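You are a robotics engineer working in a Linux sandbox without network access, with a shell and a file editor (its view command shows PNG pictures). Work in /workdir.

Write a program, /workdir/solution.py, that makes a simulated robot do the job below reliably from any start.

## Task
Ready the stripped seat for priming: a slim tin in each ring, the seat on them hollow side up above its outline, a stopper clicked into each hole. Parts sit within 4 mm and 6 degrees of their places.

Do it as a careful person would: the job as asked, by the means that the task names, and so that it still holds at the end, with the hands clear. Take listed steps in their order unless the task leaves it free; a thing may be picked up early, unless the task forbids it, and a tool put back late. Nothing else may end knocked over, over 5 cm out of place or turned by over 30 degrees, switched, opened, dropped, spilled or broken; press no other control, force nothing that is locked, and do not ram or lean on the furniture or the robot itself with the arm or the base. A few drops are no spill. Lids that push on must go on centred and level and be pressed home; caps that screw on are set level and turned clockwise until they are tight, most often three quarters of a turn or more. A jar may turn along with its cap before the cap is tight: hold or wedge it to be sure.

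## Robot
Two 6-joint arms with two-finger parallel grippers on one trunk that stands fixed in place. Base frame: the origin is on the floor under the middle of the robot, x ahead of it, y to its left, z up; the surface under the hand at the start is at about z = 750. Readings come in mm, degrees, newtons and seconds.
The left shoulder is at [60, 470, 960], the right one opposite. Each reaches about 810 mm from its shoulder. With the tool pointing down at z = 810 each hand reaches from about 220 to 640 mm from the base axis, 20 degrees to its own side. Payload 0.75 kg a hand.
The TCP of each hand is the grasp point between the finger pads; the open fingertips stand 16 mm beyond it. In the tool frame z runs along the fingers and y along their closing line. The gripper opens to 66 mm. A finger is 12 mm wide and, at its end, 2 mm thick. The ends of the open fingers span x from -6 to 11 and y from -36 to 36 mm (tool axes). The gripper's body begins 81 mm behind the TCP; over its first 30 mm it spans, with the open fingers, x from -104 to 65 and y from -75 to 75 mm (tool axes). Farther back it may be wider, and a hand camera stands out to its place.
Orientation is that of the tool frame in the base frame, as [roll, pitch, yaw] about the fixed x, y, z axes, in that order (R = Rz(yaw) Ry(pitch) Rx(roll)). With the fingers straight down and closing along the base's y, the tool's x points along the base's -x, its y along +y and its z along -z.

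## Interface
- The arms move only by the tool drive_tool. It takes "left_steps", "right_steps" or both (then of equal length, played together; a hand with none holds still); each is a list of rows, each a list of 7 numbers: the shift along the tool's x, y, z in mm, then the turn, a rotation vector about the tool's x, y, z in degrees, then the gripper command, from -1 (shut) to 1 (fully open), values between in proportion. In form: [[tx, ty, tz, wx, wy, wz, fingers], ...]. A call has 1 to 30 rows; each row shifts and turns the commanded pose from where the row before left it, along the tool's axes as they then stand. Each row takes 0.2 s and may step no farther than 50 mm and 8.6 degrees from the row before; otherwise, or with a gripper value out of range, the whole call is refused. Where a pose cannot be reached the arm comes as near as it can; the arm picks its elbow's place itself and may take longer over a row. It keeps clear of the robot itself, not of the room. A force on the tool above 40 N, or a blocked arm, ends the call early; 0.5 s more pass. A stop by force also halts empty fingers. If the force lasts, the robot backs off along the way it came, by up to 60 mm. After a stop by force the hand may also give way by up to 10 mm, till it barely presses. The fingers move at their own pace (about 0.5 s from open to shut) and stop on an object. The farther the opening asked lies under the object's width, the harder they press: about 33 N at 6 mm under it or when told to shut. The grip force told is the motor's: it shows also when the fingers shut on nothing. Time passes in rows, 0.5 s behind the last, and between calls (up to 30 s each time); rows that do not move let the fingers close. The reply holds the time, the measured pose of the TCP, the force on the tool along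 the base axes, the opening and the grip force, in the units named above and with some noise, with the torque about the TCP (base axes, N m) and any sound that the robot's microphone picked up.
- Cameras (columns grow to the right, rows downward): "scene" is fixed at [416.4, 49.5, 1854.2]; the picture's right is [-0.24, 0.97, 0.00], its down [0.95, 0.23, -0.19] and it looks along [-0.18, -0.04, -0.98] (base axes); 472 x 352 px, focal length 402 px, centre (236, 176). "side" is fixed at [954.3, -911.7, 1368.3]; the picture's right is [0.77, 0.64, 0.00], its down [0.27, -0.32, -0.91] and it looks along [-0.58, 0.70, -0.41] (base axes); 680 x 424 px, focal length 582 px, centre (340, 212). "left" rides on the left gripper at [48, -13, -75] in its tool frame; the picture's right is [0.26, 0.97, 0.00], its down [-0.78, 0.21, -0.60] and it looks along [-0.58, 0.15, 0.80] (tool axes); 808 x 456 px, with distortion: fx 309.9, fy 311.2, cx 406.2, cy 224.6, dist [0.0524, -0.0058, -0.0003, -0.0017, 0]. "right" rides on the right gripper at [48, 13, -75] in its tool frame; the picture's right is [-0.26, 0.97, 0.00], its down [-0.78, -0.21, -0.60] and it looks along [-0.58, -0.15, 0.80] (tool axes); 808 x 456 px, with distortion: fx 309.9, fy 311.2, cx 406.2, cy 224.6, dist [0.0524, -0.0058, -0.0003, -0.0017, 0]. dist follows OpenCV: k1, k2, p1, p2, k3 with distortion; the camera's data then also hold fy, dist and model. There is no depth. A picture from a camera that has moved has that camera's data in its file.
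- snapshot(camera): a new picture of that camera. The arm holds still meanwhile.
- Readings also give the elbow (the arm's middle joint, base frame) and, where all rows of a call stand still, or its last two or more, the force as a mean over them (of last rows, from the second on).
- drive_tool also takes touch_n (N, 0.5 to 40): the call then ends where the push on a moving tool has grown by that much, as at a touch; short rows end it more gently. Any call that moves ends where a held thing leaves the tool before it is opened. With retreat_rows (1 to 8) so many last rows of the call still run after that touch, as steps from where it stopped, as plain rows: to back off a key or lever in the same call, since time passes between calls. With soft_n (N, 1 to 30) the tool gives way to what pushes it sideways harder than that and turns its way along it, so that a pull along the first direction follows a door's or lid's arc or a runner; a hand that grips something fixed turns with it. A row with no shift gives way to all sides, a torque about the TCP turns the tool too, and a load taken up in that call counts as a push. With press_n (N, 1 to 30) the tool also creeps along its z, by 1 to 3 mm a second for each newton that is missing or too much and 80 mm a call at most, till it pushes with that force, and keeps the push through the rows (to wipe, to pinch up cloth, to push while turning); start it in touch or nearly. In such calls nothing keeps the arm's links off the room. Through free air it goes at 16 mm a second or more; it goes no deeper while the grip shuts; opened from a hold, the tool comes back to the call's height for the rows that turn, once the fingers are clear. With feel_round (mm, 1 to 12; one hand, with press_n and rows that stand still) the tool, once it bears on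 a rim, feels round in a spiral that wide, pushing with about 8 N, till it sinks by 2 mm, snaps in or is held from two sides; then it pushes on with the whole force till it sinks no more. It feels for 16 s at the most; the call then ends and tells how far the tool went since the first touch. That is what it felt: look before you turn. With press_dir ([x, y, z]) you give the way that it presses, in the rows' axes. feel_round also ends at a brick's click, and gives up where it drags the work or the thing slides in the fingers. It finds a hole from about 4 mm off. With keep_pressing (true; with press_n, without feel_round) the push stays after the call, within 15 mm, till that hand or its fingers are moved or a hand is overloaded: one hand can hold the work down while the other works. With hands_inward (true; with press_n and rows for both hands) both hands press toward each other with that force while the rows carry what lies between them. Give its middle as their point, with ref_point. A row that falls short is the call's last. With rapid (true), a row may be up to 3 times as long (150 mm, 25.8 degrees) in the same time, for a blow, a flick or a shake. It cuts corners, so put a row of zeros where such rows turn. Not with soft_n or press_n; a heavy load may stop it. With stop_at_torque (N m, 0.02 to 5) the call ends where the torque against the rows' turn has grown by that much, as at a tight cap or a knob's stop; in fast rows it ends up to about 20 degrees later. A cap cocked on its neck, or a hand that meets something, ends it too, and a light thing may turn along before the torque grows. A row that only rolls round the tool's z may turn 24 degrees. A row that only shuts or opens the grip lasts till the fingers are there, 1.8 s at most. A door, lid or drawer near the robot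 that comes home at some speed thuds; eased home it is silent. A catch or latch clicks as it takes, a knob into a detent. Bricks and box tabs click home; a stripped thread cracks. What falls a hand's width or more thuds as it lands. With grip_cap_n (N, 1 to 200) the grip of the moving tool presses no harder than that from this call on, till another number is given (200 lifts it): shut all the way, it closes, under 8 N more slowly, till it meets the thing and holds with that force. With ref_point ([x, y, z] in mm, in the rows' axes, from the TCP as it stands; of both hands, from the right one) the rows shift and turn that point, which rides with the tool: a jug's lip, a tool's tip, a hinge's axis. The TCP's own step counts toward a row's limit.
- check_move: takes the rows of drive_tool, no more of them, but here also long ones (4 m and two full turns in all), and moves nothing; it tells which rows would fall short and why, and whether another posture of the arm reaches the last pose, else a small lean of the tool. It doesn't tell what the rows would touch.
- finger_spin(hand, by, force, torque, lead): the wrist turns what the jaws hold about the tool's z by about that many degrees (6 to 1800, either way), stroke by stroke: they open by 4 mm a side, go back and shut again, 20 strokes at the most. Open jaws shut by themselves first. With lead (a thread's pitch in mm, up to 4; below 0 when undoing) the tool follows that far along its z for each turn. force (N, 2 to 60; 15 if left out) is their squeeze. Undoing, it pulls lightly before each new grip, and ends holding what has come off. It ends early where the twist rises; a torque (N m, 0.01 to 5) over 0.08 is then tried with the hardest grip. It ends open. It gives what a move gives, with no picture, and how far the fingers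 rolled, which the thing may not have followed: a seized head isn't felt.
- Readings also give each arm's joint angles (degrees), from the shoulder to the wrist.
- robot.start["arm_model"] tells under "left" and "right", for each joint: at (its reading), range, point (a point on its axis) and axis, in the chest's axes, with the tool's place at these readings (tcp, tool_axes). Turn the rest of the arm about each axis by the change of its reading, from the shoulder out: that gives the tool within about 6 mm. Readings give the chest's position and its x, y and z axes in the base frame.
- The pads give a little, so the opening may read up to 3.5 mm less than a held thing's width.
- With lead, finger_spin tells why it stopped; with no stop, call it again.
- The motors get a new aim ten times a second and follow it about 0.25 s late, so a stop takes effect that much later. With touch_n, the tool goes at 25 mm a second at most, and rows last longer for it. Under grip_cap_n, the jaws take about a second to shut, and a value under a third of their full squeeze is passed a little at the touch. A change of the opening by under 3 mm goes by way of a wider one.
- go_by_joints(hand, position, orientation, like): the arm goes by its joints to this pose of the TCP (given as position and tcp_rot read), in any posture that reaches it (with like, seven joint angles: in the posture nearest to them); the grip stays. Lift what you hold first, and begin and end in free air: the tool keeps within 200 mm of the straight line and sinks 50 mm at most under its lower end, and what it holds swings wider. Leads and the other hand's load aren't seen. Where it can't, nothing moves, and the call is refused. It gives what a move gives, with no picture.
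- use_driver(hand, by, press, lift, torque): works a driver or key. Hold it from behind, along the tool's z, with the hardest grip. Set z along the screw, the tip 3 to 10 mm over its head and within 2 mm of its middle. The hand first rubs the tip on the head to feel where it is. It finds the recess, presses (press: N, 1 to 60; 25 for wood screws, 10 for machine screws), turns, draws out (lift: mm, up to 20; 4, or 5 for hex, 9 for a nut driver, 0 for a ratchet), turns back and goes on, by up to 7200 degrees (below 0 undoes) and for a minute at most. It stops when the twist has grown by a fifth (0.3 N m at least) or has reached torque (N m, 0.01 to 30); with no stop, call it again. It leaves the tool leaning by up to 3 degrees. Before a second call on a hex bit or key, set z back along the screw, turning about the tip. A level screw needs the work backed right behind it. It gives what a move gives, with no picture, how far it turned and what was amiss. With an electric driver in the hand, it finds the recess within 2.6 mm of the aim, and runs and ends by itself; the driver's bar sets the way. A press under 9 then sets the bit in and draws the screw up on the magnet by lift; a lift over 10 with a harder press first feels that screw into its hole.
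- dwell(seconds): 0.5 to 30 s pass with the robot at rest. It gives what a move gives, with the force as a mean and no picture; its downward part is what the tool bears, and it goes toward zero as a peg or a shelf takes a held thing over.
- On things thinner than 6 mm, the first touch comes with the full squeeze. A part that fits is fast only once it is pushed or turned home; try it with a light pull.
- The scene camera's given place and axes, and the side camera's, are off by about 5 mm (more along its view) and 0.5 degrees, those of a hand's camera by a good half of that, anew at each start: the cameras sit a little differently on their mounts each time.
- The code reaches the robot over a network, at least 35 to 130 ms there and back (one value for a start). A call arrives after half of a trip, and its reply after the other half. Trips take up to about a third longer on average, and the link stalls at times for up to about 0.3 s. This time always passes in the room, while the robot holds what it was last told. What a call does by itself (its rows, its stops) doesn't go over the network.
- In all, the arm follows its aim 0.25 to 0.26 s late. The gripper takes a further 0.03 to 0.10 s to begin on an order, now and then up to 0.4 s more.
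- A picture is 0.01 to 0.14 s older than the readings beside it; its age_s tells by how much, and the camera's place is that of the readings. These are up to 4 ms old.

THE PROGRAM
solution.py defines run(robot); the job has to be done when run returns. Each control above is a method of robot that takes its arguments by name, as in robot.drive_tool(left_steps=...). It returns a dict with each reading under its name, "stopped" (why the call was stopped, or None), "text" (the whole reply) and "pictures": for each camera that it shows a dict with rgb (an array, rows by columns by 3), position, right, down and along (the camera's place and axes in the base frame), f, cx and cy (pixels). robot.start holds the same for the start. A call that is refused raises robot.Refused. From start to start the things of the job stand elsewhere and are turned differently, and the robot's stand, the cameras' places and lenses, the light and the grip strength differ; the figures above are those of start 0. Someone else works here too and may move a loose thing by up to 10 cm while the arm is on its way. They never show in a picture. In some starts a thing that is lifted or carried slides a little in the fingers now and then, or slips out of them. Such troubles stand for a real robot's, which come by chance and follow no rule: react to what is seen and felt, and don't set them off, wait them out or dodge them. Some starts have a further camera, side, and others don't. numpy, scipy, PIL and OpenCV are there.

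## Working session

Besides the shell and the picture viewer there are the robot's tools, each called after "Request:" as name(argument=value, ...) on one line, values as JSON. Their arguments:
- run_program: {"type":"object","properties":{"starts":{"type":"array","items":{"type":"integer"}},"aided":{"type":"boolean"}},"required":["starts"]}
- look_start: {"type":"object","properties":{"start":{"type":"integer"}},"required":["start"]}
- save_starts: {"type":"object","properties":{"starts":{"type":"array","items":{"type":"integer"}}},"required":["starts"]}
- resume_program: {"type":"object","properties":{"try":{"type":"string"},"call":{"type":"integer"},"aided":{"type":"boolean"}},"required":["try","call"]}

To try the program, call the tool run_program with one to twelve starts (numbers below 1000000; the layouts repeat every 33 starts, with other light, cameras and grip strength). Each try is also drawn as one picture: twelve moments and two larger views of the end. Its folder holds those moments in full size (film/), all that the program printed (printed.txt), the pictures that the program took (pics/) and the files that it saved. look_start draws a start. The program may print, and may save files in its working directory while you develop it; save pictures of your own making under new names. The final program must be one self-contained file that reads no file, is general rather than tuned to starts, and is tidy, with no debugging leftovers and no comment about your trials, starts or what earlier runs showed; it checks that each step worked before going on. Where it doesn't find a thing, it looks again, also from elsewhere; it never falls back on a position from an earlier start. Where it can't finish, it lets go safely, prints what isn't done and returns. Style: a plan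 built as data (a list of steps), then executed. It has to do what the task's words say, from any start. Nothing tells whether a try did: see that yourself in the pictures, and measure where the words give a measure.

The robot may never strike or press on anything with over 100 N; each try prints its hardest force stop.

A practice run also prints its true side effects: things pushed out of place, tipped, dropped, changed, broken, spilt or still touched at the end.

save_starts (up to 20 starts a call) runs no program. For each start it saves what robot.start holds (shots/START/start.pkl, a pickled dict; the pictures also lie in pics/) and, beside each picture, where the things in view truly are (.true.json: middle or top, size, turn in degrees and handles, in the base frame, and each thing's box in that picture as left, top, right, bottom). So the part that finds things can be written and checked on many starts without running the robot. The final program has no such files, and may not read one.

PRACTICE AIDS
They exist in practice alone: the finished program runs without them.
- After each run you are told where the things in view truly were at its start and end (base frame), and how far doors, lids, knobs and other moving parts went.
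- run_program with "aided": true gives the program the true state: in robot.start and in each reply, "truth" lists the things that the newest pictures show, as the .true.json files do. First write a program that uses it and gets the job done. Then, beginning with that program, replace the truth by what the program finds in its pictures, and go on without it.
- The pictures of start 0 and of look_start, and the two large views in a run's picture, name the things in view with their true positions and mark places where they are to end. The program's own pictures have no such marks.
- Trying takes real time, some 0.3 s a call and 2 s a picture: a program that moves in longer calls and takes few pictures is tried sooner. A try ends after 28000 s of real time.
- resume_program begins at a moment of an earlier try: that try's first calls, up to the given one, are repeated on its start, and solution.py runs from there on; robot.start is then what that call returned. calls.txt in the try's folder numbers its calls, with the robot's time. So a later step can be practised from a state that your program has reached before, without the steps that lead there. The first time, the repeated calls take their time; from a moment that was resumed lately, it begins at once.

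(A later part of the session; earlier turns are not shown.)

```bash
cd /workdir && cat src/i_steps.py src/dev.py
```

```text
# ---------------------------------------------------------------- the steps

def find_the_board(job):
    """Parks the arms, finds the board from above, and lets each hand learn its errors from the board."""
    for arm in job.arms:
        job.body.follow({arm: arm.sweep(arm.q, arm.parked)})
    board = scene = None
    for camera in (name for name in ("scene", "side") if name in job.body.cameras and board is None):
        picture = job.body.snap(camera)
        board, scene = find_board(picture), scene or picture
    expect(board is not None, "the board is not in sight")
    job.scene = inv(board) @ scene.T
    room = Room(inv(pose(board[:3, 3] * [1, 1, 0] + (BENCH_IN_BASE - BENCH) * Z, about(Z, yaw_of(board)))))
    for arm in job.arms:
        arm.base = room.base
    job.room = room
    try:
        for arm in job.arms:
            located = 0
            for yaw, lean in ((-30, 12), (15, 24), (-60, 24), (0, 0), (45, 12), (-15, 36)):
                if located < 3:
                    job.view(arm, OUTLINE + 30 * arm.side * Y, 300, lean=lean, yaw=yaw * arm.side)
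                    if not arm.mount_known:
                        arm.find_mount(arm.snap())
                    located += job.look(arm).located
            expect(located >= 2, f"the {arm.name} hand does not see the board")
    except Trouble:
        job.room = None
        raise


def find_the_parts(job):
    """Looks for the seat, the tins and the stoppers from above and with the right hand, from other sides each time."""
    job.surveys += 1
    above, arm = job.overview(), job.arms[1]
    seats = [find_seat(above, 0, (-150, -80), (130, 500))] + [find_seat(above, TIN_HEIGHT, (-60, -160), (60, -10))] * (len(job.set_tins) == 2)
    seats = [seat for seat in seats if seat and seat.foot[2] + norm(seat.foot - OUTLINE) > 40]
    if not seats:
        job.view(job.arms[0], [0, 330 - 110 * (job.surveys % 3), 0], 360, lean=12)
        seats = [seat for seat in [find_seat(job.look(job.arms[0]), 0, (-150, 0), (130, 500))] if seat]
    expect(seats, "the seat is not in sight")
    T = levelled(max(seats, key=lambda seat: seat.share).T)
    if job.seat is None:
        job.seat = Thing("seat", T)
        job.room.things.append(job.seat)
    job.seat_is(T)
    job.seat_ready = job.seat_measured = False
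    if not seat_on_tins(job):
        job.set_tins = {}
    pictures = [above]
    for y in (-480, -290, -80) + (160,) * (job.surveys > 2):
        job.view(arm if y < 0 else job.arms[0], [0, y, 20], 340, lean=(24, 12, 36)[job.surveys % 3 - 1], yaw=(0, 35, -35)[job.surveys % 3 - 1])
        pictures.append(job.look(arm if y < 0 else job.arms[0]))
    things = [job.seat, *job.set_tins.values(), *job.clicked.values()]
    for kind, count in (("tin", 2 - len(job.set_tins)), ("stopper", 3 - len(job.clicked))):
        seen = [thing for picture in pictures for thing in find_things(picture, kind, job.room)] if count else []
        if seat_on_tins(job) and count:
            seen += [thing for picture in pictures for thing in find_things(picture, kind, job.room, (-110, -260), (110, 90), TIN_HEIGHT)]
        found = agreed([t for t in seen if all(norm(t.middle - done.middle) > 25 for done in things[1:])])
        things += found[:count]
        job.room.things = list(things)
        expect(len(found) >= count, f"a {kind} is not in sight")
    for number, ring in enumerate(RINGS):
        for tin in job.loose("tin"):
            if norm(tin.foot - ring) < 12:
                job.inspect(arm, tin)
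                if in_ring(tin, ring):
                    job.set_tins[number] = tin
    job.known = True


def in_the_way(job):
    """The stoppers that are where the seat is slid and taken up, or that would be hard to get at beside it."""
    if seat_on_tins(job):
        return []
    return [t for t in job.loose("stopper") if t.foot[1] > -100 or t.tilt > 45
            or saddle_distance(t.middle[None] - OUTLINE)[0] < np.interp(t.middle[0], [-40, 40], [50, 90])]


def clear_the_way(job):
    """Stands a stopper aside, if need be by way of a spot midway, or after moving a tin that bars the way to it."""
    stoppers = in_the_way(job)
    if (job.stand_near(stoppers, ASIDE, 100) or job.stand_near([t for t in stoppers if t.foot[1] > -60], MIDWAY, -np.inf)
            or any(job.turn_round(t) for t in stoppers if t.tilt > 45)):
        return
    tins = sorted(job.loose("tin"), key=lambda tin: min(norm(tin.foot - t.foot) for t in stoppers))
    expect(job.stand_near(tins[:1], ASIDE - 100 * Y, 100), "no hand can get at a stopper that is in the way")


def stand_a_tin(job):
    for number, ring in sorted(enumerate(RINGS), key=lambda entry: -entry[1][1]):
        tin = number not in job.set_tins and job.move(job.arms, job.loose("tin"), upright_at(ring), RING_HEIGHT)
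        if tin:
            if in_ring(tin, ring):
                job.set_tins[number] = tin
            return
    tins = job.loose("tin")
    expect(any(job.turn_round(t) for t in tins if t.tilt > 45) or job.stand_near(tins, MIDWAY, -np.inf), "no hand can get at a tin")


def slide_the_seat(job):
    """One hand slides and turns the seat on the board, to where both hands can take it up."""
    job.view(job.arms[0], job.seat.hull(), 340, lean=12)
    expect(job.look_at_seat(job.arms[0], 4 * AT_REST).fit, "the seat is not where it was")
    goal, cost = plan_pick_up_place(job.arms, job.room, job.seat)
    if plan_carry(job.arms, job.room, job.seat, [job.seat.T])[0][0] < cost + 1.5 and abs(yaw_of(job.seat.T)) < 100:
        job.seat_ready = True
        return
    arm, grip, way = plan_drag(job.arms, job.room, job.seat, goal)
    job.park(job.other(arm))
    arm.open_to(PINCH_OPENING)
    job.travel(arm, hover(job.seat.T @ grip))
    job.pinch(arm, grip)
    job.shut_on_rim([arm])
    job.slide(arm, *[shifted(S @ grip, Z) for S in way], stride=15, twist=5, free=False)
    job.seat_is(arm.tool @ inv(grip))
    job.leave_seat([arm])


def seat_on_tins(job):
    return job.seat.foot[2] > TIN_HEIGHT - 10


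def lift_the_seat(job):
    """Both hands carry the seat onto the tins."""
    holds, start = job.grip_seat(), job.seat.T
    up, over = shifted(start, CARRY_HEIGHT * Z), shifted(SEAT_PLACE, (CARRY_HEIGHT - TIN_HEIGHT) * Z)
    job.carry(holds, [start, shifted(start, 25 * Z)], 6, force=SEAT_SHARE * Z)
    for arm, hold in holds.items():
        seat = fit_thing(job.snap(arm), job.seat.at(arm.tool @ inv(hold)), ASKEW)
        dev("lifted", arm.name, dg(gap(seat.T, arm.tool @ inv(hold))), seat.share, arm.opening)
        expect(arm.opening > 1.5 and (seat.share < 0.45 or seat.tilt < 12), "the seat does not come up level")
    job.carry(holds, [shifted(start, 25 * Z), up, over, shifted(SEAT_PLACE, 8 * Z)], 15, force=SEAT_SHARE * Z)
    job.centre_seat(holds, 5, force=SEAT_SHARE * Z)
    job.carry(holds, [shifted(SEAT_PLACE, 5 * Z), shifted(SEAT_PLACE, -Z)], 2, force=SEAT_SHARE * Z, free=False)
    job.centre_seat(holds, 0, force=SEAT_SHARE / 2 * Z)
    job.seat_is(SEAT_PLACE)
    job.leave_seat(job.arms)
    job.measure_seat()


def seat_in_place(job):
    far, turned = job.seat_error()
    return job.seat_measured and far < 2.3 and turned < 2.5


def trim_the_seat(job):
    """Measures where the seat lies on the tins; both hands slide it into place if it is off."""
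    if not job.seat_measured:
        job.measure_seat()
        return
    holds = job.grip_seat()
    job.carry(holds, [job.seat.T, SEAT_PLACE], 3, force=SEAT_SHARE / 2 * Z)
    job.centre_seat(holds, 0, force=SEAT_SHARE / 2 * Z)
    job.seat_is(SEAT_PLACE)
    job.leave_seat(job.arms)
    job.measure_seat()


def click_a_stopper(job, number):
    """One hand holds the seat down while the other pushes a stopper into a hole."""
    hole = apply(job.seat.T, HOLES[number])
    holders = {arm: presses(job.other(arm), hole, job.room) for arm in job.arms}
    arm = job.take(job.arms, job.loose("stopper"), lambda arm, held, room: plan_insertion(arm, held, hole, room, holders[arm])[0])
    if arm is None:
        hand_over_a_stopper(job)
        return
    _, T, press = plan_insertion(arm, arm.held, hole, job.room, holders[arm])
    expect(T is not None, "the stopper cannot be pushed in as it is held")
    spin, holder = (T @ arm.held.T)[:3, :3], job.other(arm)
    job.travel(arm, shifted(T, 40 * Z))
    job.check_hold(arm, job.look_at_seat(arm))
    job.seat_measured = False
    job.hold_seat_down(holder, press)
    expect(job.push_in(arm, number, spin), "the stopper does not snap in")
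    job.clicked[number] = job.release(arm)
    job.stop_holding(holder)
    job.look_at_seat(arm)


def hand_over_a_stopper(job):
    """Stands a stopper in the seat where either hand can take it, or first brings it within better reach."""
    awkward_ones = [t for t in job.loose("stopper") if t.tilt > 45 or norm(t.foot - RELAY) > 15]
    lying = [t for t in awkward_ones if t.tilt > 45]
    job.seat_measured = False
    expect(job.move(job.arms, awkward_ones, upright_at(RELAY)) or job.stand_near(lying, ASIDE, 100)
           or any(job.turn_round(t) for t in lying), "no hand can bring a stopper to its hole")


def parked(job):
    return all(abs(arm.q - arm.parked).max() < 0.1 for arm in job.arms)


def let_go(job):
    """Sets down whatever the hands hold, and draws them back."""
    job.known = False
    gripping = [arm for arm in job.arms if arm.grip < -0.9 and not arm.held]
    for arm in (arm for arm in gripping if arm.opening < 1.5):
        job.stop_holding(arm)
    pinching = [arm for arm in gripping if arm.opening >= 1.5]
    if pinching:
        job.lower_seat(pinching)
        job.leave_seat(pinching)
    for arm in job.arms:
        if arm.held and arm.opening > 6:
            with contextlib.suppress(Trouble):
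                job.park(job.other(arm))
                job.put_away(arm)
        if arm.held and arm.opening > 6:
            thing = arm.held.at(arm.tool @ arm.held.T)
            arm.line(shifted(arm.tool, (job.room.ground(thing.middle) - thing.hull()[:, 2].min()) * Z), stride=6, free=False, touch_n=14)
        if arm.held:
            job.room.things.remove(job.release(arm))


Step = collections.namedtuple("Step", "aim reached action attempts")

PLAN = [
    Step("the board is found", lambda job: job.room is not None, find_the_board, 3),
    Step("the parts are found", lambda job: job.known, find_the_parts, 16),
    Step("no stopper is in the way", lambda job: not in_the_way(job), clear_the_way, 14),
    Step("a tin stands in each ring", lambda job: len(job.set_tins) == 2, stand_a_tin, 10),
    Step("the seat lies within reach of both hands", lambda job: job.seat_ready or seat_on_tins(job), slide_the_seat, 12),
    Step("the seat lies on the tins", seat_on_tins, lift_the_seat, 4),
    Step("the seat lies above its outline", lambda job: seat_in_place(job) or job.clicked and job.seat_error()[0] < 9, trim_the_seat, 8),
    *[Step(f"a stopper is clicked into the {name} hole", lambda job, k=k: k in job.clicked, lambda job, k=k: click_a_stopper(job, k), 6)
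      for k, name in ((2, "far rear"), (1, "near rear"), (0, "nose"))],
    Step("the seat still lies above its outline", seat_in_place, trim_the_seat, 8),
    Step("the hands are clear", parked, lambda job: job.park(*job.arms), 3),
]


def run(robot):
    job, attempts = Job(robot), collections.Counter()
    while True:
        step = next((step for step in PLAN if not step.reached(job)), None)
        if step is None:
            print("Done: the seat is ready for priming.")
            return
        attempts[step] += 1
        if attempts[step] > step.attempts:
            break
        try:
            step.action(job)
        except Trouble as trouble:
            print(f"Not yet so that {step.aim}: {trouble}.")
            with contextlib.suppress(Trouble):
                let_go(job)
    with contextlib.suppress(Trouble):
        job.park(*job.arms)
    print("Not done:", "; ".join(later.aim for later in PLAN[PLAN.index(step):-1]) + ".")

# ---- development only: logging
import pickle, time, sys, traceback
LOG=[];NOTES=[];RB=[]
np.set_printoptions(precision=1,suppress=True,linewidth=200)
def dg(d): return np.r_[d[:3],np.degrees(d[3:])]
def dev(*w):
    NOTES.append(f'[{RB[0].n if RB else 0}] '+' '.join(f'{x:.2f}' if isinstance(x,float) else str(x) for x in w))
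class Logged:
    def __init__(s,robot):
        s.r=robot; s.start=robot.start; s.Refused=robot.Refused; s.last={k:v for k,v in robot.start.items() if k!='pictures'}; s.tag=''; s.n=0
        LOG.append(('start',None,s.last,None)); s.truth=robot.start.get('truth');RB[:]=[s];s.job=None
    def __getattr__(s,name):
        def f(**kw):
            try:r=getattr(s.r,name)(**kw)
            except s.Refused as e:LOG.append(('refused',kw,{'text':str(e),'n':s.n},None));raise
            s.n+=1;fr=sys._getframe(1);st=[]
            while fr and fr.f_code.co_name!='run':st.append(fr.f_code.co_name);fr=fr.f_back
            tag='/'.join(x for x in st[::-1] if x not in('call','snap','drive','follow','<lambda>','wrapped','<genexpr>','line','run_','<module>'))
            if r.get('truth'): s.truth=r['truth']
            if name=='snapshot':
                c=dict(r['pictures'][kw['camera']]); c['rgb']=cv2.imencode('.png',c['rgb'])[1];k={}
                if s.job and s.job.room:
                    k={'things':[(t.kind,t.T.copy()) for t in s.job.room.things],'arms':[{q:copy.copy(v) for q,v in vars(a).items() if q not in('body','chain','held','lens')}|{'held':a.held and (a.held.kind,a.held.T.copy())} for a in s.job.arms],'scene':s.job.scene}
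                LOG.append(('snap',kw['camera'],{**s.last,'truth':r.get('truth'),'tag':tag,'n':s.n,**k},c))
            else:
                s.last={k:v for k,v in r.items() if k!='pictures'}
                LOG.append((name,kw,{**s.last,'tag':tag,'n':s.n},None))
                if r.get('stopped') or r.get('heard'):dev(tag,'STOP',r.get('stopped'),'HEARD',r.get('heard'))
            return r
        return f
def save():
    for k in range(0,len(LOG),100):pickle.dump(LOG[k:k+100],open(f'log{k//100:02d}.pkl','wb'))
    open('notes.txt','w').write('\n'.join(NOTES)+'\n')
def true_of(kind,p):
    T=RB[0].truth
    if not T:return ''
    b=np.array([t for t in LOG[0][2]['truth'] if t['name']=='spraying board'][0]['centre']);T=[t for t in T if t['name']=={'tin':'slim tin','stopper':'masking stopper','seat':'stripped seat'}[kind]]
    if not T:return 'unseen'
    t=min(T,key=lambda t:norm(np.array(t['centre'])-b-p));return f"err {p-np.array(t['centre'])+b} tilt {t['tilt']}"+(f" yaw {t['yaw']+90}" if kind=='seat' else '')
def show(t): return f"{t.kind} {t.middle} tilt {t.tilt:.0f} {'yaw %.1f'%yaw_of(t.T) if t.kind=='seat' else ''} | {true_of(t.kind,t.middle)}"
def after(cls,name,note):
    old=getattr(cls,name)
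    def wrapped(*a,**k):
        r=old(*a,**k);dev(name,*note(r,*a));return r
    setattr(cls,name,wrapped)
after(Job,'inspect',lambda r,j,a,t:(a.name,show(t)))
after(Job,'look_at_seat',lambda r,j,a,*_:(a.name,show(j.seat),r.fit and (r.fit.found,(100*r.fit.share).round())))
after(Job,'measure_seat',lambda r,j:(show(j.seat),))
after(Job,'check_hold',lambda r,j,a,p:(a.name,a.held.middle,'axis',a.held.T[:3,2]*100,'w',a.opening,a.held.share,show(a.held.at(a.tool@a.held.T))))
_run,_Job,_print=run,Job,print
def Job(robot):
    RB[0].job=_Job(robot);return RB[0].job
def print(*w): dev('PRINT',*w);_print(*w)
def stepped(st):
    def wrapped(job):
        dev('==',st.aim,'clock',float(job.body.readings['clock']));st.action(job)
        if st.action is find_the_parts:[dev('  ',show(t)) for t in job.room.things]
    return st._replace(action=wrapped)
PLAN[:]=[stepped(st) for st in PLAN]
def run(robot):
    try:_run(Logged(robot))
    except Exception:dev(traceback.format_exc());raise
    finally:save()
```

```bash
cd /workdir && cat src/g_plans.py src/e_room.py
```

```text
# ---------------------------------------------------------------- choosing postures and ways

PAD = np.array([3.0, 0.0, 7.0])      # the middle of the fingertips' pads, in the tool's frame
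TIPS = np.array([[8.2, 0.0, 15.5], [-1.0, 0.0, 15.5]])
SEAT_PLACE = pose(OUTLINE + TIN_HEIGHT * Z)
CARRY_HEIGHT = TIN_HEIGHT + 24
PINCH_OPENING = 22.0
SEAT_SHARE, HOLD_DOWN = 3.0, 10.0      # newtons that each hand bears of the seat, and that one presses it down with


def tight(clearance, least, ample):
    return np.inf if clearance < least else (max(ample - clearance, 0) / (ample - least)) ** 2


def awkward(arm, T, room, opening, skip=(), other=None):
    """The cost of having the tool at T: strain of the posture and nearness to things."""
    q = arm.joints(T)
    cost = arm.strain(q)
    if cost < np.inf:
        cost += tight(room.clearance(moved(T, finger_balls(opening)), skip, floor=False), 1.5, 9)
    if cost < np.inf:
        links = arm_balls(arm, q, T)
        cost += tight(room.clearance(links), 5, 22) + (0 if other is None else tight(apart(links, other), 18, 50))
    return cost


def total(costs):
    """Sums lazily, giving up at the first cost that is infinite."""
    whole = 0.0
    for cost in costs:
        whole += cost
        if whole == np.inf:
            break
    return whole


def cheapest(options, more):
    """The best of the options (cost, item) when more(item) is added to each cost."""
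    best = np.inf, None
    for cost, item in sorted(options, key=lambda option: option[0]):
        if cost < best[0]:
            best = min(best, (cost + more(item), item), key=lambda option: option[0])
    return best


def backed(T, distance):
    return T @ pose([0, 0, -distance])


def ways_out(arm, q):
    """Postures that a way to or from q may lead through: higher, backed off, or drawn toward the shoulder."""
    T = arm.place(q)
    home = -about(Z, arm.heading(T[:3, 3])) @ X
    found = [(0, q)]
    for up, back, inward in ((45, 0, 0), (20, 70, 0), (100, 0, 0), (50, 130, 0), (60, 0, 120), (170, 0, 0), (140, 0, 200), (240, 0, 0)):
        options = [(0.1 * k, arm.joints(shifted(backed(T, back), up * Z + (inward + d) * home)))
                   for k, d in enumerate((0, 25, 50, 90, 140, -40, -90))]
        cost, via = cheapest(options, arm.strain)
        found += [(up + back + inward / 2, via)] * (cost < np.inf)
    return found


def route(arm, goal, room, other):
    """A path of joint readings to the goal that keeps the arm and its load clear of things and of the other arm."""
    def clearance(q):
        some = bulk(arm, q)
        return min(room.clearance(some), apart(some, other) - 12)

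    def free(path, margin, growth):
        """Near the way's ends less than the margin will do."""
        return all(q is not None and clearance(q) > min(margin, *(c - 3 + growth * norm(arm.place(q)[:3, 3] - p) for p, c in ends))
                   for q in path)

    def straight(a, b, stride):
        return [arm.joints(T) for T in between(arm.place(a), arm.place(b), stride)] * (a is not b)

    start = arm.q
    ends = [(arm.place(q)[:3, 3], clearance(q)) for q in (start, goal)]
    if free(arm.sweep(start, goal, 15, 4), 30, 0.25):
        return arm.sweep(start, goal)
    for margin in (30, 16, 6):
        firsts, lasts = ([way for way in ways_out(arm, q) if free(straight(q, way[1], 12), margin, 0)] for q in (start, goal))
        for (_, a), (_, b) in sorted(itertools.product(firsts, lasts), key=lambda pair: pair[0][0] + pair[1][0]):
            if free(arm.sweep(a, b, 15, 4), margin, margin / 120):
                return straight(start, a, 20) + arm.sweep(a, b) + straight(b, goal, 20)
    return None


def sideways(arm, T):
    """A small cost for a hand that is not turned the way its arm reaches."""
    ahead = about(Z, arm.heading(T[:3, 3])) @ X
    return angle(cross(T[:3, 1], Z), ahead) / 150


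def plan_view(arm, points, distance, room, lean=0, yaw=0):
    """The cost and a pose for a free view of the points, leaning and turned from the arm's way about as asked."""
    target, options = (points.min(0) + points.max(0)) / 2, []
    for more_yaw, its_lean in itertools.product(range(-90, 91, 15), (-12, 0, 12, 24, 36, 48)):
        R = tool_down(arm.heading(target) + more_yaw, its_lean)
        T = pose(target - R @ (distance * unit([-0.22, 0, 1]) + arm.mount[:3, 3]), R)
        missed = 1 - arm.lens.shows(apply(inv(T @ arm.mount), points)).mean()
        options.append((arm.strain(arm.joints(T)) + abs(more_yaw - yaw) / 120 + abs(its_lean - lean) / 30 + 8 * missed, T))

    def hindrance(T):
        sight = np.linspace(target, apply(T, arm.mount[:3, 3]), 16)
        hiding = sum(t.distance(sight).min() < 12 and t.distance(sight[:1])[0] > 12 for t in room.things if t.kind == "tin")
        hiding += sum(t.distance(sight).min() < 12 and target[2] < t.foot[2] - 60 for t in room.things if t.kind == "seat")
        return awkward(arm, T, room, 66) + tight(room.clearance(moved(T, finger_balls(66))), 12, 30) + 4 * hiding

    return cheapest(options, hindrance)


# -- tins and stoppers

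APPROACH = {"tin": 75.0, "stopper": 45.0}
LEANS = [way * lean for lean in (12, 24, 34, 41, 46, 50, 62, 76, 90, 104, 118, 130) for way in (1, -1)] + [0]


def opening_for(thing):
    return 66.0 if thing.kind == "tin" else 28.0


def upright_at(foot):
    return [pose(foot, about(Z, spin)) for spin in range(0, 360, 15)]


def as_it_is_at(thing, spot):
    """The poses in which a thing, tilted as it is, rests on the spot."""
    middle = spot + (thing.middle[2] - thing.hull()[:, 2].min()) * Z
    return [pose(middle, about(Z, spin)) @ pose(-thing.middle) @ thing.T for spin in range(0, 360, 30)]


def centred(thing, T):
    """The pose in the tool's frame that a tin or stopper near the pose T takes when the fingers shut on it."""
    axis = T[:3, 2]
    middle = apply(T, thing.height / 2 * Z) * [1, 0, 1]
    return pose(middle, turn(cross(axis, unit(axis * [1, 0, 1]))) @ T[:3, :3]) @ pose(-thing.height / 2 * Z)


def grasps(thing, lean):
    """Tool poses that hold a tin or stopper across its axis, with the fingers leaning so far from that axis."""
    up, floor = thing.T[2, :3], thing.hull()[:, 2].min()
    tips = np.vstack([TIPS + side * (opening_for(thing) / 2 + 2) * Y for side in (1, -1)])
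    level = np.degrees(np.arctan2(up[1], up[0]))
    for spin in range(0, 360, 15) if thing.tilt < 45 else level + np.array([0, 11, -11, 180, 191, 169]):
        R = tool_down(spin, lean)
        height = 64.0 if thing.kind == "tin" else 8.5 - ((TIPS - PAD) @ R.T)[:, 2].min()
        G = thing.T @ pose(height * Z - R @ PAD, R)
        if G[2, 2] < -0.58:
            yield shifted(G, max(floor + 1.5 - apply(G, tips)[:, 2].min(), 0) * Z)


def station_cost(arm, T, thing, room, other=None):
    """The cost of taking up or setting down a thing with the tool at T; the room is without that thing."""
    opening, lifted = opening_for(thing), shifted(T, 40 * Z)
    return total(awkward(arm, P, room, opening, other=other) / 2 for P in (T, backed(T, APPROACH[thing.kind]), lifted))


def posture_costs(arm, poses):
    return [(arm.strain(arm.joints(T)) + sideways(arm, T) + 4 * abs(T[2, 1]), T) for T in poses]


def plan_setting(arm, held, goals, room):
    """The cost and the tool's pose for setting down the held thing in one of the goal poses."""
    def rest(T):
        hull = apply(T, held.hull())
        nearest = min([t.distance(hull).min() for t in room.things if t.kind != "seat"], default=np.inf)
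        return station_cost(arm, T, held, room) + tight(nearest, 4, 25)

    return cheapest(posture_costs(arm, [T for T in (goal @ inv(held.T) for goal in goals) if T[2, 2] < -0.55]), rest)


def setting(goals):
    """The use of a thing that is to be set down in one of the goal poses."""
    return lambda arm, held, room: plan_setting(arm, held, goals, room)[0]


def plan_taking(arms, things, room, use):
    """The cost, and the arm, thing and tool pose, for taking up one of the things; use(arm, held, room) is the cost after that."""
    options = []
    for arm, thing, lean in ((arm, thing, lean) for arm in arms for thing in things for lean in LEANS):
        rest = room.but([thing])
        cost, G = cheapest(posture_costs(arm, grasps(thing, lean)), lambda T: station_cost(arm, T, thing, rest))
        options.append((cost + abs(lean) / 80 + 0.4 * (lean < 0), (arm, thing, G)))
    return cheapest(options, lambda way: use(way[0], way[1].at(inv(way[2]) @ way[1].T), room.but([way[1]])))


def free_spots(room, thing, near, apart_from_seat):
    """A few flat places with room for the thing, as close to the point near as may be."""
    others, spots = room.but([thing]).things, []
    for spot in (np.array([x, y, 0.0]) for x in range(-90, 91, 15) for y in range(-500, 0, 15)):
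        heights = {room.ground(spot + (thing.radius + 14) * way) for way in (X, -X, Y, -Y)}
        if len(heights) == 1 and max(heights) <= 0 and saddle_distance(spot[None] - OUTLINE)[0] > apart_from_seat:
            spot[2] = max(heights)
            gaps = [t.distance(spot[None] + 10 * Z)[0] - 25 * (t.kind == "tin") for t in others]
            gaps += [norm(spot - ring) - RING_RADIUS + 10 for ring in RINGS]
            spots.append((3 * tight(min(gaps) - thing.radius, 22, 50) + norm(spot - near) / 100, spot))
    chosen = []
    for cost, spot in sorted(spots, key=lambda option: option[0]):
        chosen += [spot] * (cost < np.inf and len(chosen) < 3 and all(norm(spot - other) > 50 for other in chosen))
    return chosen


def presses(arm, hole, room):
    """Poses of the shut fingertips on the seat's floor that keep it from tipping under a push at the hole."""
    options = []
    x = -15 * np.sign(hole[0]) * (abs(hole[0]) > 30)
    for y, lean, yaw in ((y, lean, yaw) for y in (-150, -110, -70, -30) for lean in (0, 16, 30, 42, 50) for yaw in range(-60, 61, 20)):
        point = np.array([x, y, TIN_HEIGHT + SEAT_FLOOR])
        R = tool_down(arm.heading(point) + yaw, lean)
        T = pose(point - min(TIPS @ R.T, key=lambda tip: tip[2]), R)
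        cost = total(awkward(arm, P, room, 0) / 2 for P in (shifted(T, 8 * Z), hover(T)))
        if cost < np.inf:
            room_taken = np.vstack([bulk(arm, arm.joints(P), 0) for P in (T, hover(T))])
            options.append((cost + lean / 80 + abs(yaw) / 150, (T, room_taken)))
    return options


def plan_insertion(arm, held, hole, room, holders):
    """The cost and the tool's poses for pushing the held stopper into the hole, and for the other hand on the seat."""
    def holder_for(T):
        ends = np.vstack([arm_balls(arm, arm.joints(P), P) for P in (T, shifted(T, 40 * Z), backed(T, APPROACH["stopper"]))])
        return cheapest(holders, lambda holder: tight(apart(ends, holder[1]), 16, 50))

    def rest(T):
        cost = station_cost(arm, T, held, room)
        return cost if cost == np.inf else cost + holder_for(T)[0]

    cost, T = cheapest(posture_costs(arm, [goal @ inv(held.T) for goal in upright_at(hole - STEM * Z)]), rest)
    end_on = held.T[0, 2] > 0.1      # the camera would see the stopper from its top, and not the hole under it
    return (cost + 0.8 * end_on, T, holder_for(T)[1][0]) if cost < np.inf else (cost, None, None)


# -- the seat

def hover(T, height=25.0, back=35.0):
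    return shifted(T, height * Z) @ pose([0, 0, -back])


def pinches(count=48):
    """Ways to pinch the seat's rim: the place on the rim, the lean, and the tool's pose in the seat's frame."""
    for point, tangent, _ in zip(*saddle(-SEAT_WALL / 2, 0, count)):
        for way, lean in ((w, lean) for w in (tangent, -tangent) for lean in (0, 18, 32, 42, 50)):
            R = tool_down(np.degrees(np.arctan2(way[1], way[0])), lean)
            p = point - R @ PAD
            p[2] = SEAT_FLOOR + 1.2 - (TIPS @ R.T)[:, 2].min()
            yield point, lean, pose(p, R)


def seat_at(x, y, yaw):
    """The seat's pose on the board with its weight at x, y."""
    return pose([x, y, 0], about(Z, yaw)) @ pose(-SEAT_WEIGHT_AT)


def yaw_of(T):
    return float(np.degrees(np.arctan2(T[1, 0], T[0, 0])))


def levelled(T):
    """The seat's pose lying flat on the board or on the tins, whichever is nearer."""
    return pose([*T[:2, 3], TIN_HEIGHT * (T[2, 3] > TIN_HEIGHT / 2)], about(Z, yaw_of(T)))


def cleared(x, y, yaw, room, seat):
    """The seat's pose near x, y, pushed toward the robot and toward the rear until it touches nothing."""
    x = min(x, x + 117 - seat.at(seat_at(x, y, yaw)).hull()[:, 0].max())
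    things = [t.hull() for t in room.things if t is not seat and t.kind == "tin"]
    while things and saddle_distance(apply(inv(seat_at(x, y, yaw)), np.vstack(things))).min() < 14:
        y += 3
    return seat_at(x, y, yaw)


def pinch_costs(arm, room, seat, S, lift, some):
    """Those of the pinches (cost, place, pose) that serve with the seat at S and lifted from there, with their costs."""
    low, high = (room.but([seat], [seat.at(T)]) for T in (S, shifted(S, lift * Z)))
    kept = []
    for cost, point, G in some:
        checks = [(shifted(S @ G, lift * Z), high), (S @ G, low), (hover(S @ G), low)]
        cost += total(awkward(arm, T, r, PINCH_OPENING, r.things[-1:]) for T, r in checks)
        kept += [(cost, point, G)] * (cost < np.inf)
    return kept


def pair_up(arms, options, stops):
    """The cost and the best two pinches that have the seat's weight between them and keep the hands apart."""
    pairs = []
    for (cost_a, a, A), (cost_b, b, B) in ((a, b) for a in options[0] for b in options[1]):
        off = norm(cross(unit(b - a), SEAT_WEIGHT_AT - a))
        if off < 22 and norm(b - a) > 160:
            pairs.append((cost_a + cost_b + (off / 10) ** 2, (A, B)))

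    def crowding(pair):
        ends = [[S @ G for G in pair] for S in stops]
        ends += [[hover(T) for T in end] for end in ends]
        return total(tight(apart(*(arm_balls(arm, arm.joints(T), T) for arm, T in zip(arms, end))), 25, 70) for end in ends)

    return cheapest(sorted(pairs, key=lambda pair: pair[0])[:150], crowding)


def plan_carry(arms, room, seat, starts):
    """For each pose that the seat may start from, the cost of carrying it onto the tins, and the pinches."""
    every = [(lean / 60, point, G) for point, lean, G in pinches()]
    at_place = [pinch_costs(arm, room, seat, SEAT_PLACE, CARRY_HEIGHT - TIN_HEIGHT, every) for arm in arms]
    plans = []
    for S in starts:
        options = [pinch_costs(arm, room, seat, S, CARRY_HEIGHT - S[2, 3], some) for arm, some in zip(arms, at_place)]
        plans.append(pair_up(arms, options, [S, SEAT_PLACE]))
    return plans


def plan_pick_up_place(arms, room, seat):
    """Where on the board the seat should lie for both hands to take it up."""
    starts = [shifted(cleared(x, 90, yaw, room, seat), more * Y)
              for x, yaw in ((-15, -10), (-45, -25), (-25, -45), (-50, -45), (-50, -65), (-50, -85)) for more in (0, 30)]
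    costs = [cost + abs(yaw_of(S)) / 60 for S, (cost, _) in zip(starts, plan_carry(arms, room, seat, starts))]
    if min(costs) == np.inf:
        raise Trouble("the hands cannot both reach the seat")
    return starts[int(np.argmin(costs))], min(costs)


def plan_drag(arms, room, seat, goal):
    """A hand, a pinch and the seat's poses for sliding it as far toward the goal as one pinch allows."""
    start, end = apply(seat.T, SEAT_WEIGHT_AT), apply(goal, SEAT_WEIGHT_AT)
    short = (yaw_of(goal) - yaw_of(seat.T) + 180) % 360 - 180
    best = np.inf, None
    for turning in [short] + [short - 360 * np.sign(short)] * (abs(short) > 130):
        count = int(max(2, norm(end - start) / 25, abs(turning) / 10))
        way = [seat.T] + [cleared(*(start + (end - start) * t ** (1 + abs(turning) / 120))[:2], yaw_of(seat.T) + turning * t, room, seat)
                          for t in np.linspace(0, 1, count + 1)[1:-1]] + [goal]
        rooms = [room.but([seat], [seat.at(S)]) for S in way]
        for arm, (point, lean, G) in ((arm, pinch) for arm in arms for pinch in pinches(24)):
            costs = [awkward(arm, hover(seat.T @ G), room, PINCH_OPENING)]
            for S, r in zip(way, rooms):
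                if costs[-1] < np.inf:
                    costs.append(awkward(arm, S @ G, r, PINCH_OPENING, r.things[-1:]))
            costs = [cost for cost in costs if cost < np.inf]
            done = len(costs) - 2
            if done > 0:
                cost = (max(costs) + norm(point - SEAT_WEIGHT_AT) / 60 + lean / 40 + abs(turning) / 100
                        + (done < count) * (5 + 5 * (1 - done / count)))
                best = min(best, (cost, (arm, G, way[1:done + 1])), key=lambda option: option[0])
    if best[1] is None:
        raise Trouble("no hand can slide the seat")
    return best[1]


# ---------------------------------------------------------------- the room, for keeping clear of things

def balls(radius, xs, ys, zs):
    return np.array([[x, y, z, radius] for x in xs for y in ys for z in zs], float)


def moved(T, some):
    return np.column_stack([apply(T, some[:, :3]), some[:, 3]])


def finger_balls(opening):
    rows = []
    for z in (14.5, 8, 1, -7, -16, -26, -37, -49, -62):
        low, high = np.interp(z, [-62, -37, 15.5], [-28, -20, -1]), np.interp(z, [-49, -26, 15.5], [28, 17, 8.2])
        thick = np.interp(z, [-49, -26, 15.5], [27, 20, 2])
        rows += [[x, side * (opening / 2 + y), z, 1.0] for side in (1, -1) for y in (1, thick - 1)
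                 for x in np.linspace(low + 1, high - 1, 3)]
    return np.array(rows)


def hand_balls(side):
    """The rail, the camera, the housing opposite it, and the wrist."""
    return np.vstack([balls(15, (-14, 14), np.linspace(-62, 62, 7), [-93]),
                      balls(15, (30, 51), [-13 * side], [-84]),
                      balls(20, (-60, -87), (-9, 9), (-112, -135)),
                      balls(40, [0], [0], (-130, -165, -200))])


def box_distance(points, low, high):
    out = np.maximum(np.subtract(low, points), np.subtract(points, high))
    return np.linalg.norm(np.maximum(out, 0), axis=1) + np.minimum(out.max(1), 0)


def slab_distance(across, z, low, high):
    up = np.maximum(low - z, z - high)
    return np.hypot(np.maximum(across, 0), np.maximum(up, 0)) + np.minimum(np.maximum(across, up), 0)


class Thing:
    """A tin, a stopper or the seat. T has its origin under the middle of the upright thing."""

    SIZES = {"tin": (TIN_RADIUS, TIN_HEIGHT), "stopper": (STOPPER_RADIUS, STOPPER_HEIGHT), "seat": (0.0, SEAT_HEIGHT)}

    def __init__(self, kind, T):
        self.kind, self.T, self.share = kind, T, 1.0
        self.radius, self.height = self.SIZES[kind]

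    @property
    def foot(self):
        return self.T[:3, 3]

    @property
    def middle(self):
        return apply(self.T, [0, 0, self.height / 2])

    @property
    def tilt(self):
        return angle(self.T[:3, 2], Z)

    def at(self, T):
        return Thing(self.kind, T)

    def distance(self, points):
        p = apply(inv(self.T), points)
        if self.kind != "seat":
            return slab_distance(np.hypot(p[:, 0], p[:, 1]) - self.radius, p[:, 2], 0, self.height)
        out = saddle_distance(p)
        wall = slab_distance(abs(out + SEAT_WALL / 2) - SEAT_WALL / 2, p[:, 2], 0, self.height)
        return np.minimum(wall, slab_distance(out, p[:, 2], 0, SEAT_FLOOR))

    def hull(self):
        """Points whose convex hull is the thing."""
        if self.kind == "seat":
            return apply(self.T, np.vstack([saddle(0, z, 40)[0] for z in (0, self.height)]))
        return apply(self.T, drum(self.radius, 0, self.height))

    def balls(self):
        if self.kind == "seat":
            return moved(self.T, np.column_stack([np.vstack([saddle(-8, 8, 50)[0], saddle(-35, 8, 20)[0]]), [8] * 70]))
        edge = self.radius / 3
        rings = [circle([0, 0, z], self.radius - edge, 8, "any").points for z in np.linspace(edge, self.height - edge, 4)]
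        return moved(self.T, np.column_stack([np.vstack(rings), [edge] * 32]))


class Room:
    """What stands around: the board, the robot's own table, the tools behind the board, and loose things."""

    def __init__(self, base, things=()):
        self.base, self.things = base, list(things)
        self.boxes = [([-3000, -3000, -100], [3000, 3000, BENCH]),
                      ([*-BOARD_HALF, -100], [*BOARD_HALF, 0]),
                      ([*(RACK[1, :2] - RACK_HALF), -100], [*(RACK[1, :2] + RACK_HALF), RACK[1, 2]]),
                      ([128, -3000, -100], [3000, 3000, 42]),
                      ([235, -3000, -100], [3000, 3000, 260])]
        self.own = [([-400, -640, 780], [198, 640, 843]), ([-250, -60, 843], [-60, 60, 2000]),
                    ([-100, 385, 843], [145, 555, 940]), ([-100, -555, 843], [145, -385, 940])]

    def but(self, without=(), extra=()):
        return Room(self.base, [t for t in self.things if t not in without] + list(extra))

    def levels(self):
        """The heights that things may rest at, from the top down."""
        return [t.foot[2] + SEAT_FLOOR for t in self.things if t.kind == "seat"] + [RACK[1, 2], 0.0, BENCH]

    def ground(self, point):
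        """Height of the seat's floor, the rack, the board or the bench under a point."""
        for seat in (t for t in self.things if t.kind == "seat" and point[2] > t.foot[2]):
            if saddle_distance(apply(inv(seat.T), [point]))[0] < 0:
                return seat.foot[2] + SEAT_FLOOR
        if (abs(point[:2] - RACK[1, :2]) < RACK_HALF).all():
            return RACK[1, 2]
        return 0.0 if (abs(point[:2]) < BOARD_HALF + 1).all() else BENCH

    def clearance(self, some, skip=(), floor=True):
        """How near the balls come to anything."""
        if len(some) == 0:
            return np.inf
        points = some[:, :3]
        own = apply(inv(self.base), points)
        near = [box_distance(points, *box) for box in self.boxes[0 if floor else 2:]]
        near += [box_distance(own, *box) for box in self.own]
        near += [t.distance(points) for t in self.things if t not in skip]
        near += [slab_distance(abs(np.hypot(*(points - ring)[:, :2].T) - RING_RADIUS) - 2, points[:, 2], -100, RING_HEIGHT)
                 for ring in RINGS]
        return float((np.min(near, 0) - some[:, 3]).min())


def arm_balls(arm, q, T=None):
    """Balls round an arm's hand, forearm and upper arm, without the fingers."""
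    points = apply(arm.base, arm.chain.forward(q + arm.errors[6:12])[2])
    links = np.vstack([np.linspace(points[4], points[2], 7)[1:], np.linspace(points[2], points[1], 7)[1:3]])
    hand = moved(arm.place(q) if T is None else T, hand_balls(arm.side))
    return np.vstack([hand, np.column_stack([links, [42] * len(links)])])


def bulk(arm, q=None, opening=None):
    """Balls round a whole arm with its fingers and what they hold."""
    q = arm.q if q is None else q
    T = arm.place(q)
    fingers = finger_balls(max(arm.opening, 33 * (arm.grip + 1)) if opening is None else opening)
    return np.vstack([arm_balls(arm, q, T), moved(T, fingers)] + ([moved(T, arm.held.balls())] if arm.held else []))


def apart(a, b):
    return float((cdist(a[:, :3], b[:, :3]) - a[:, 3:] - b[:, 3]).min())
```

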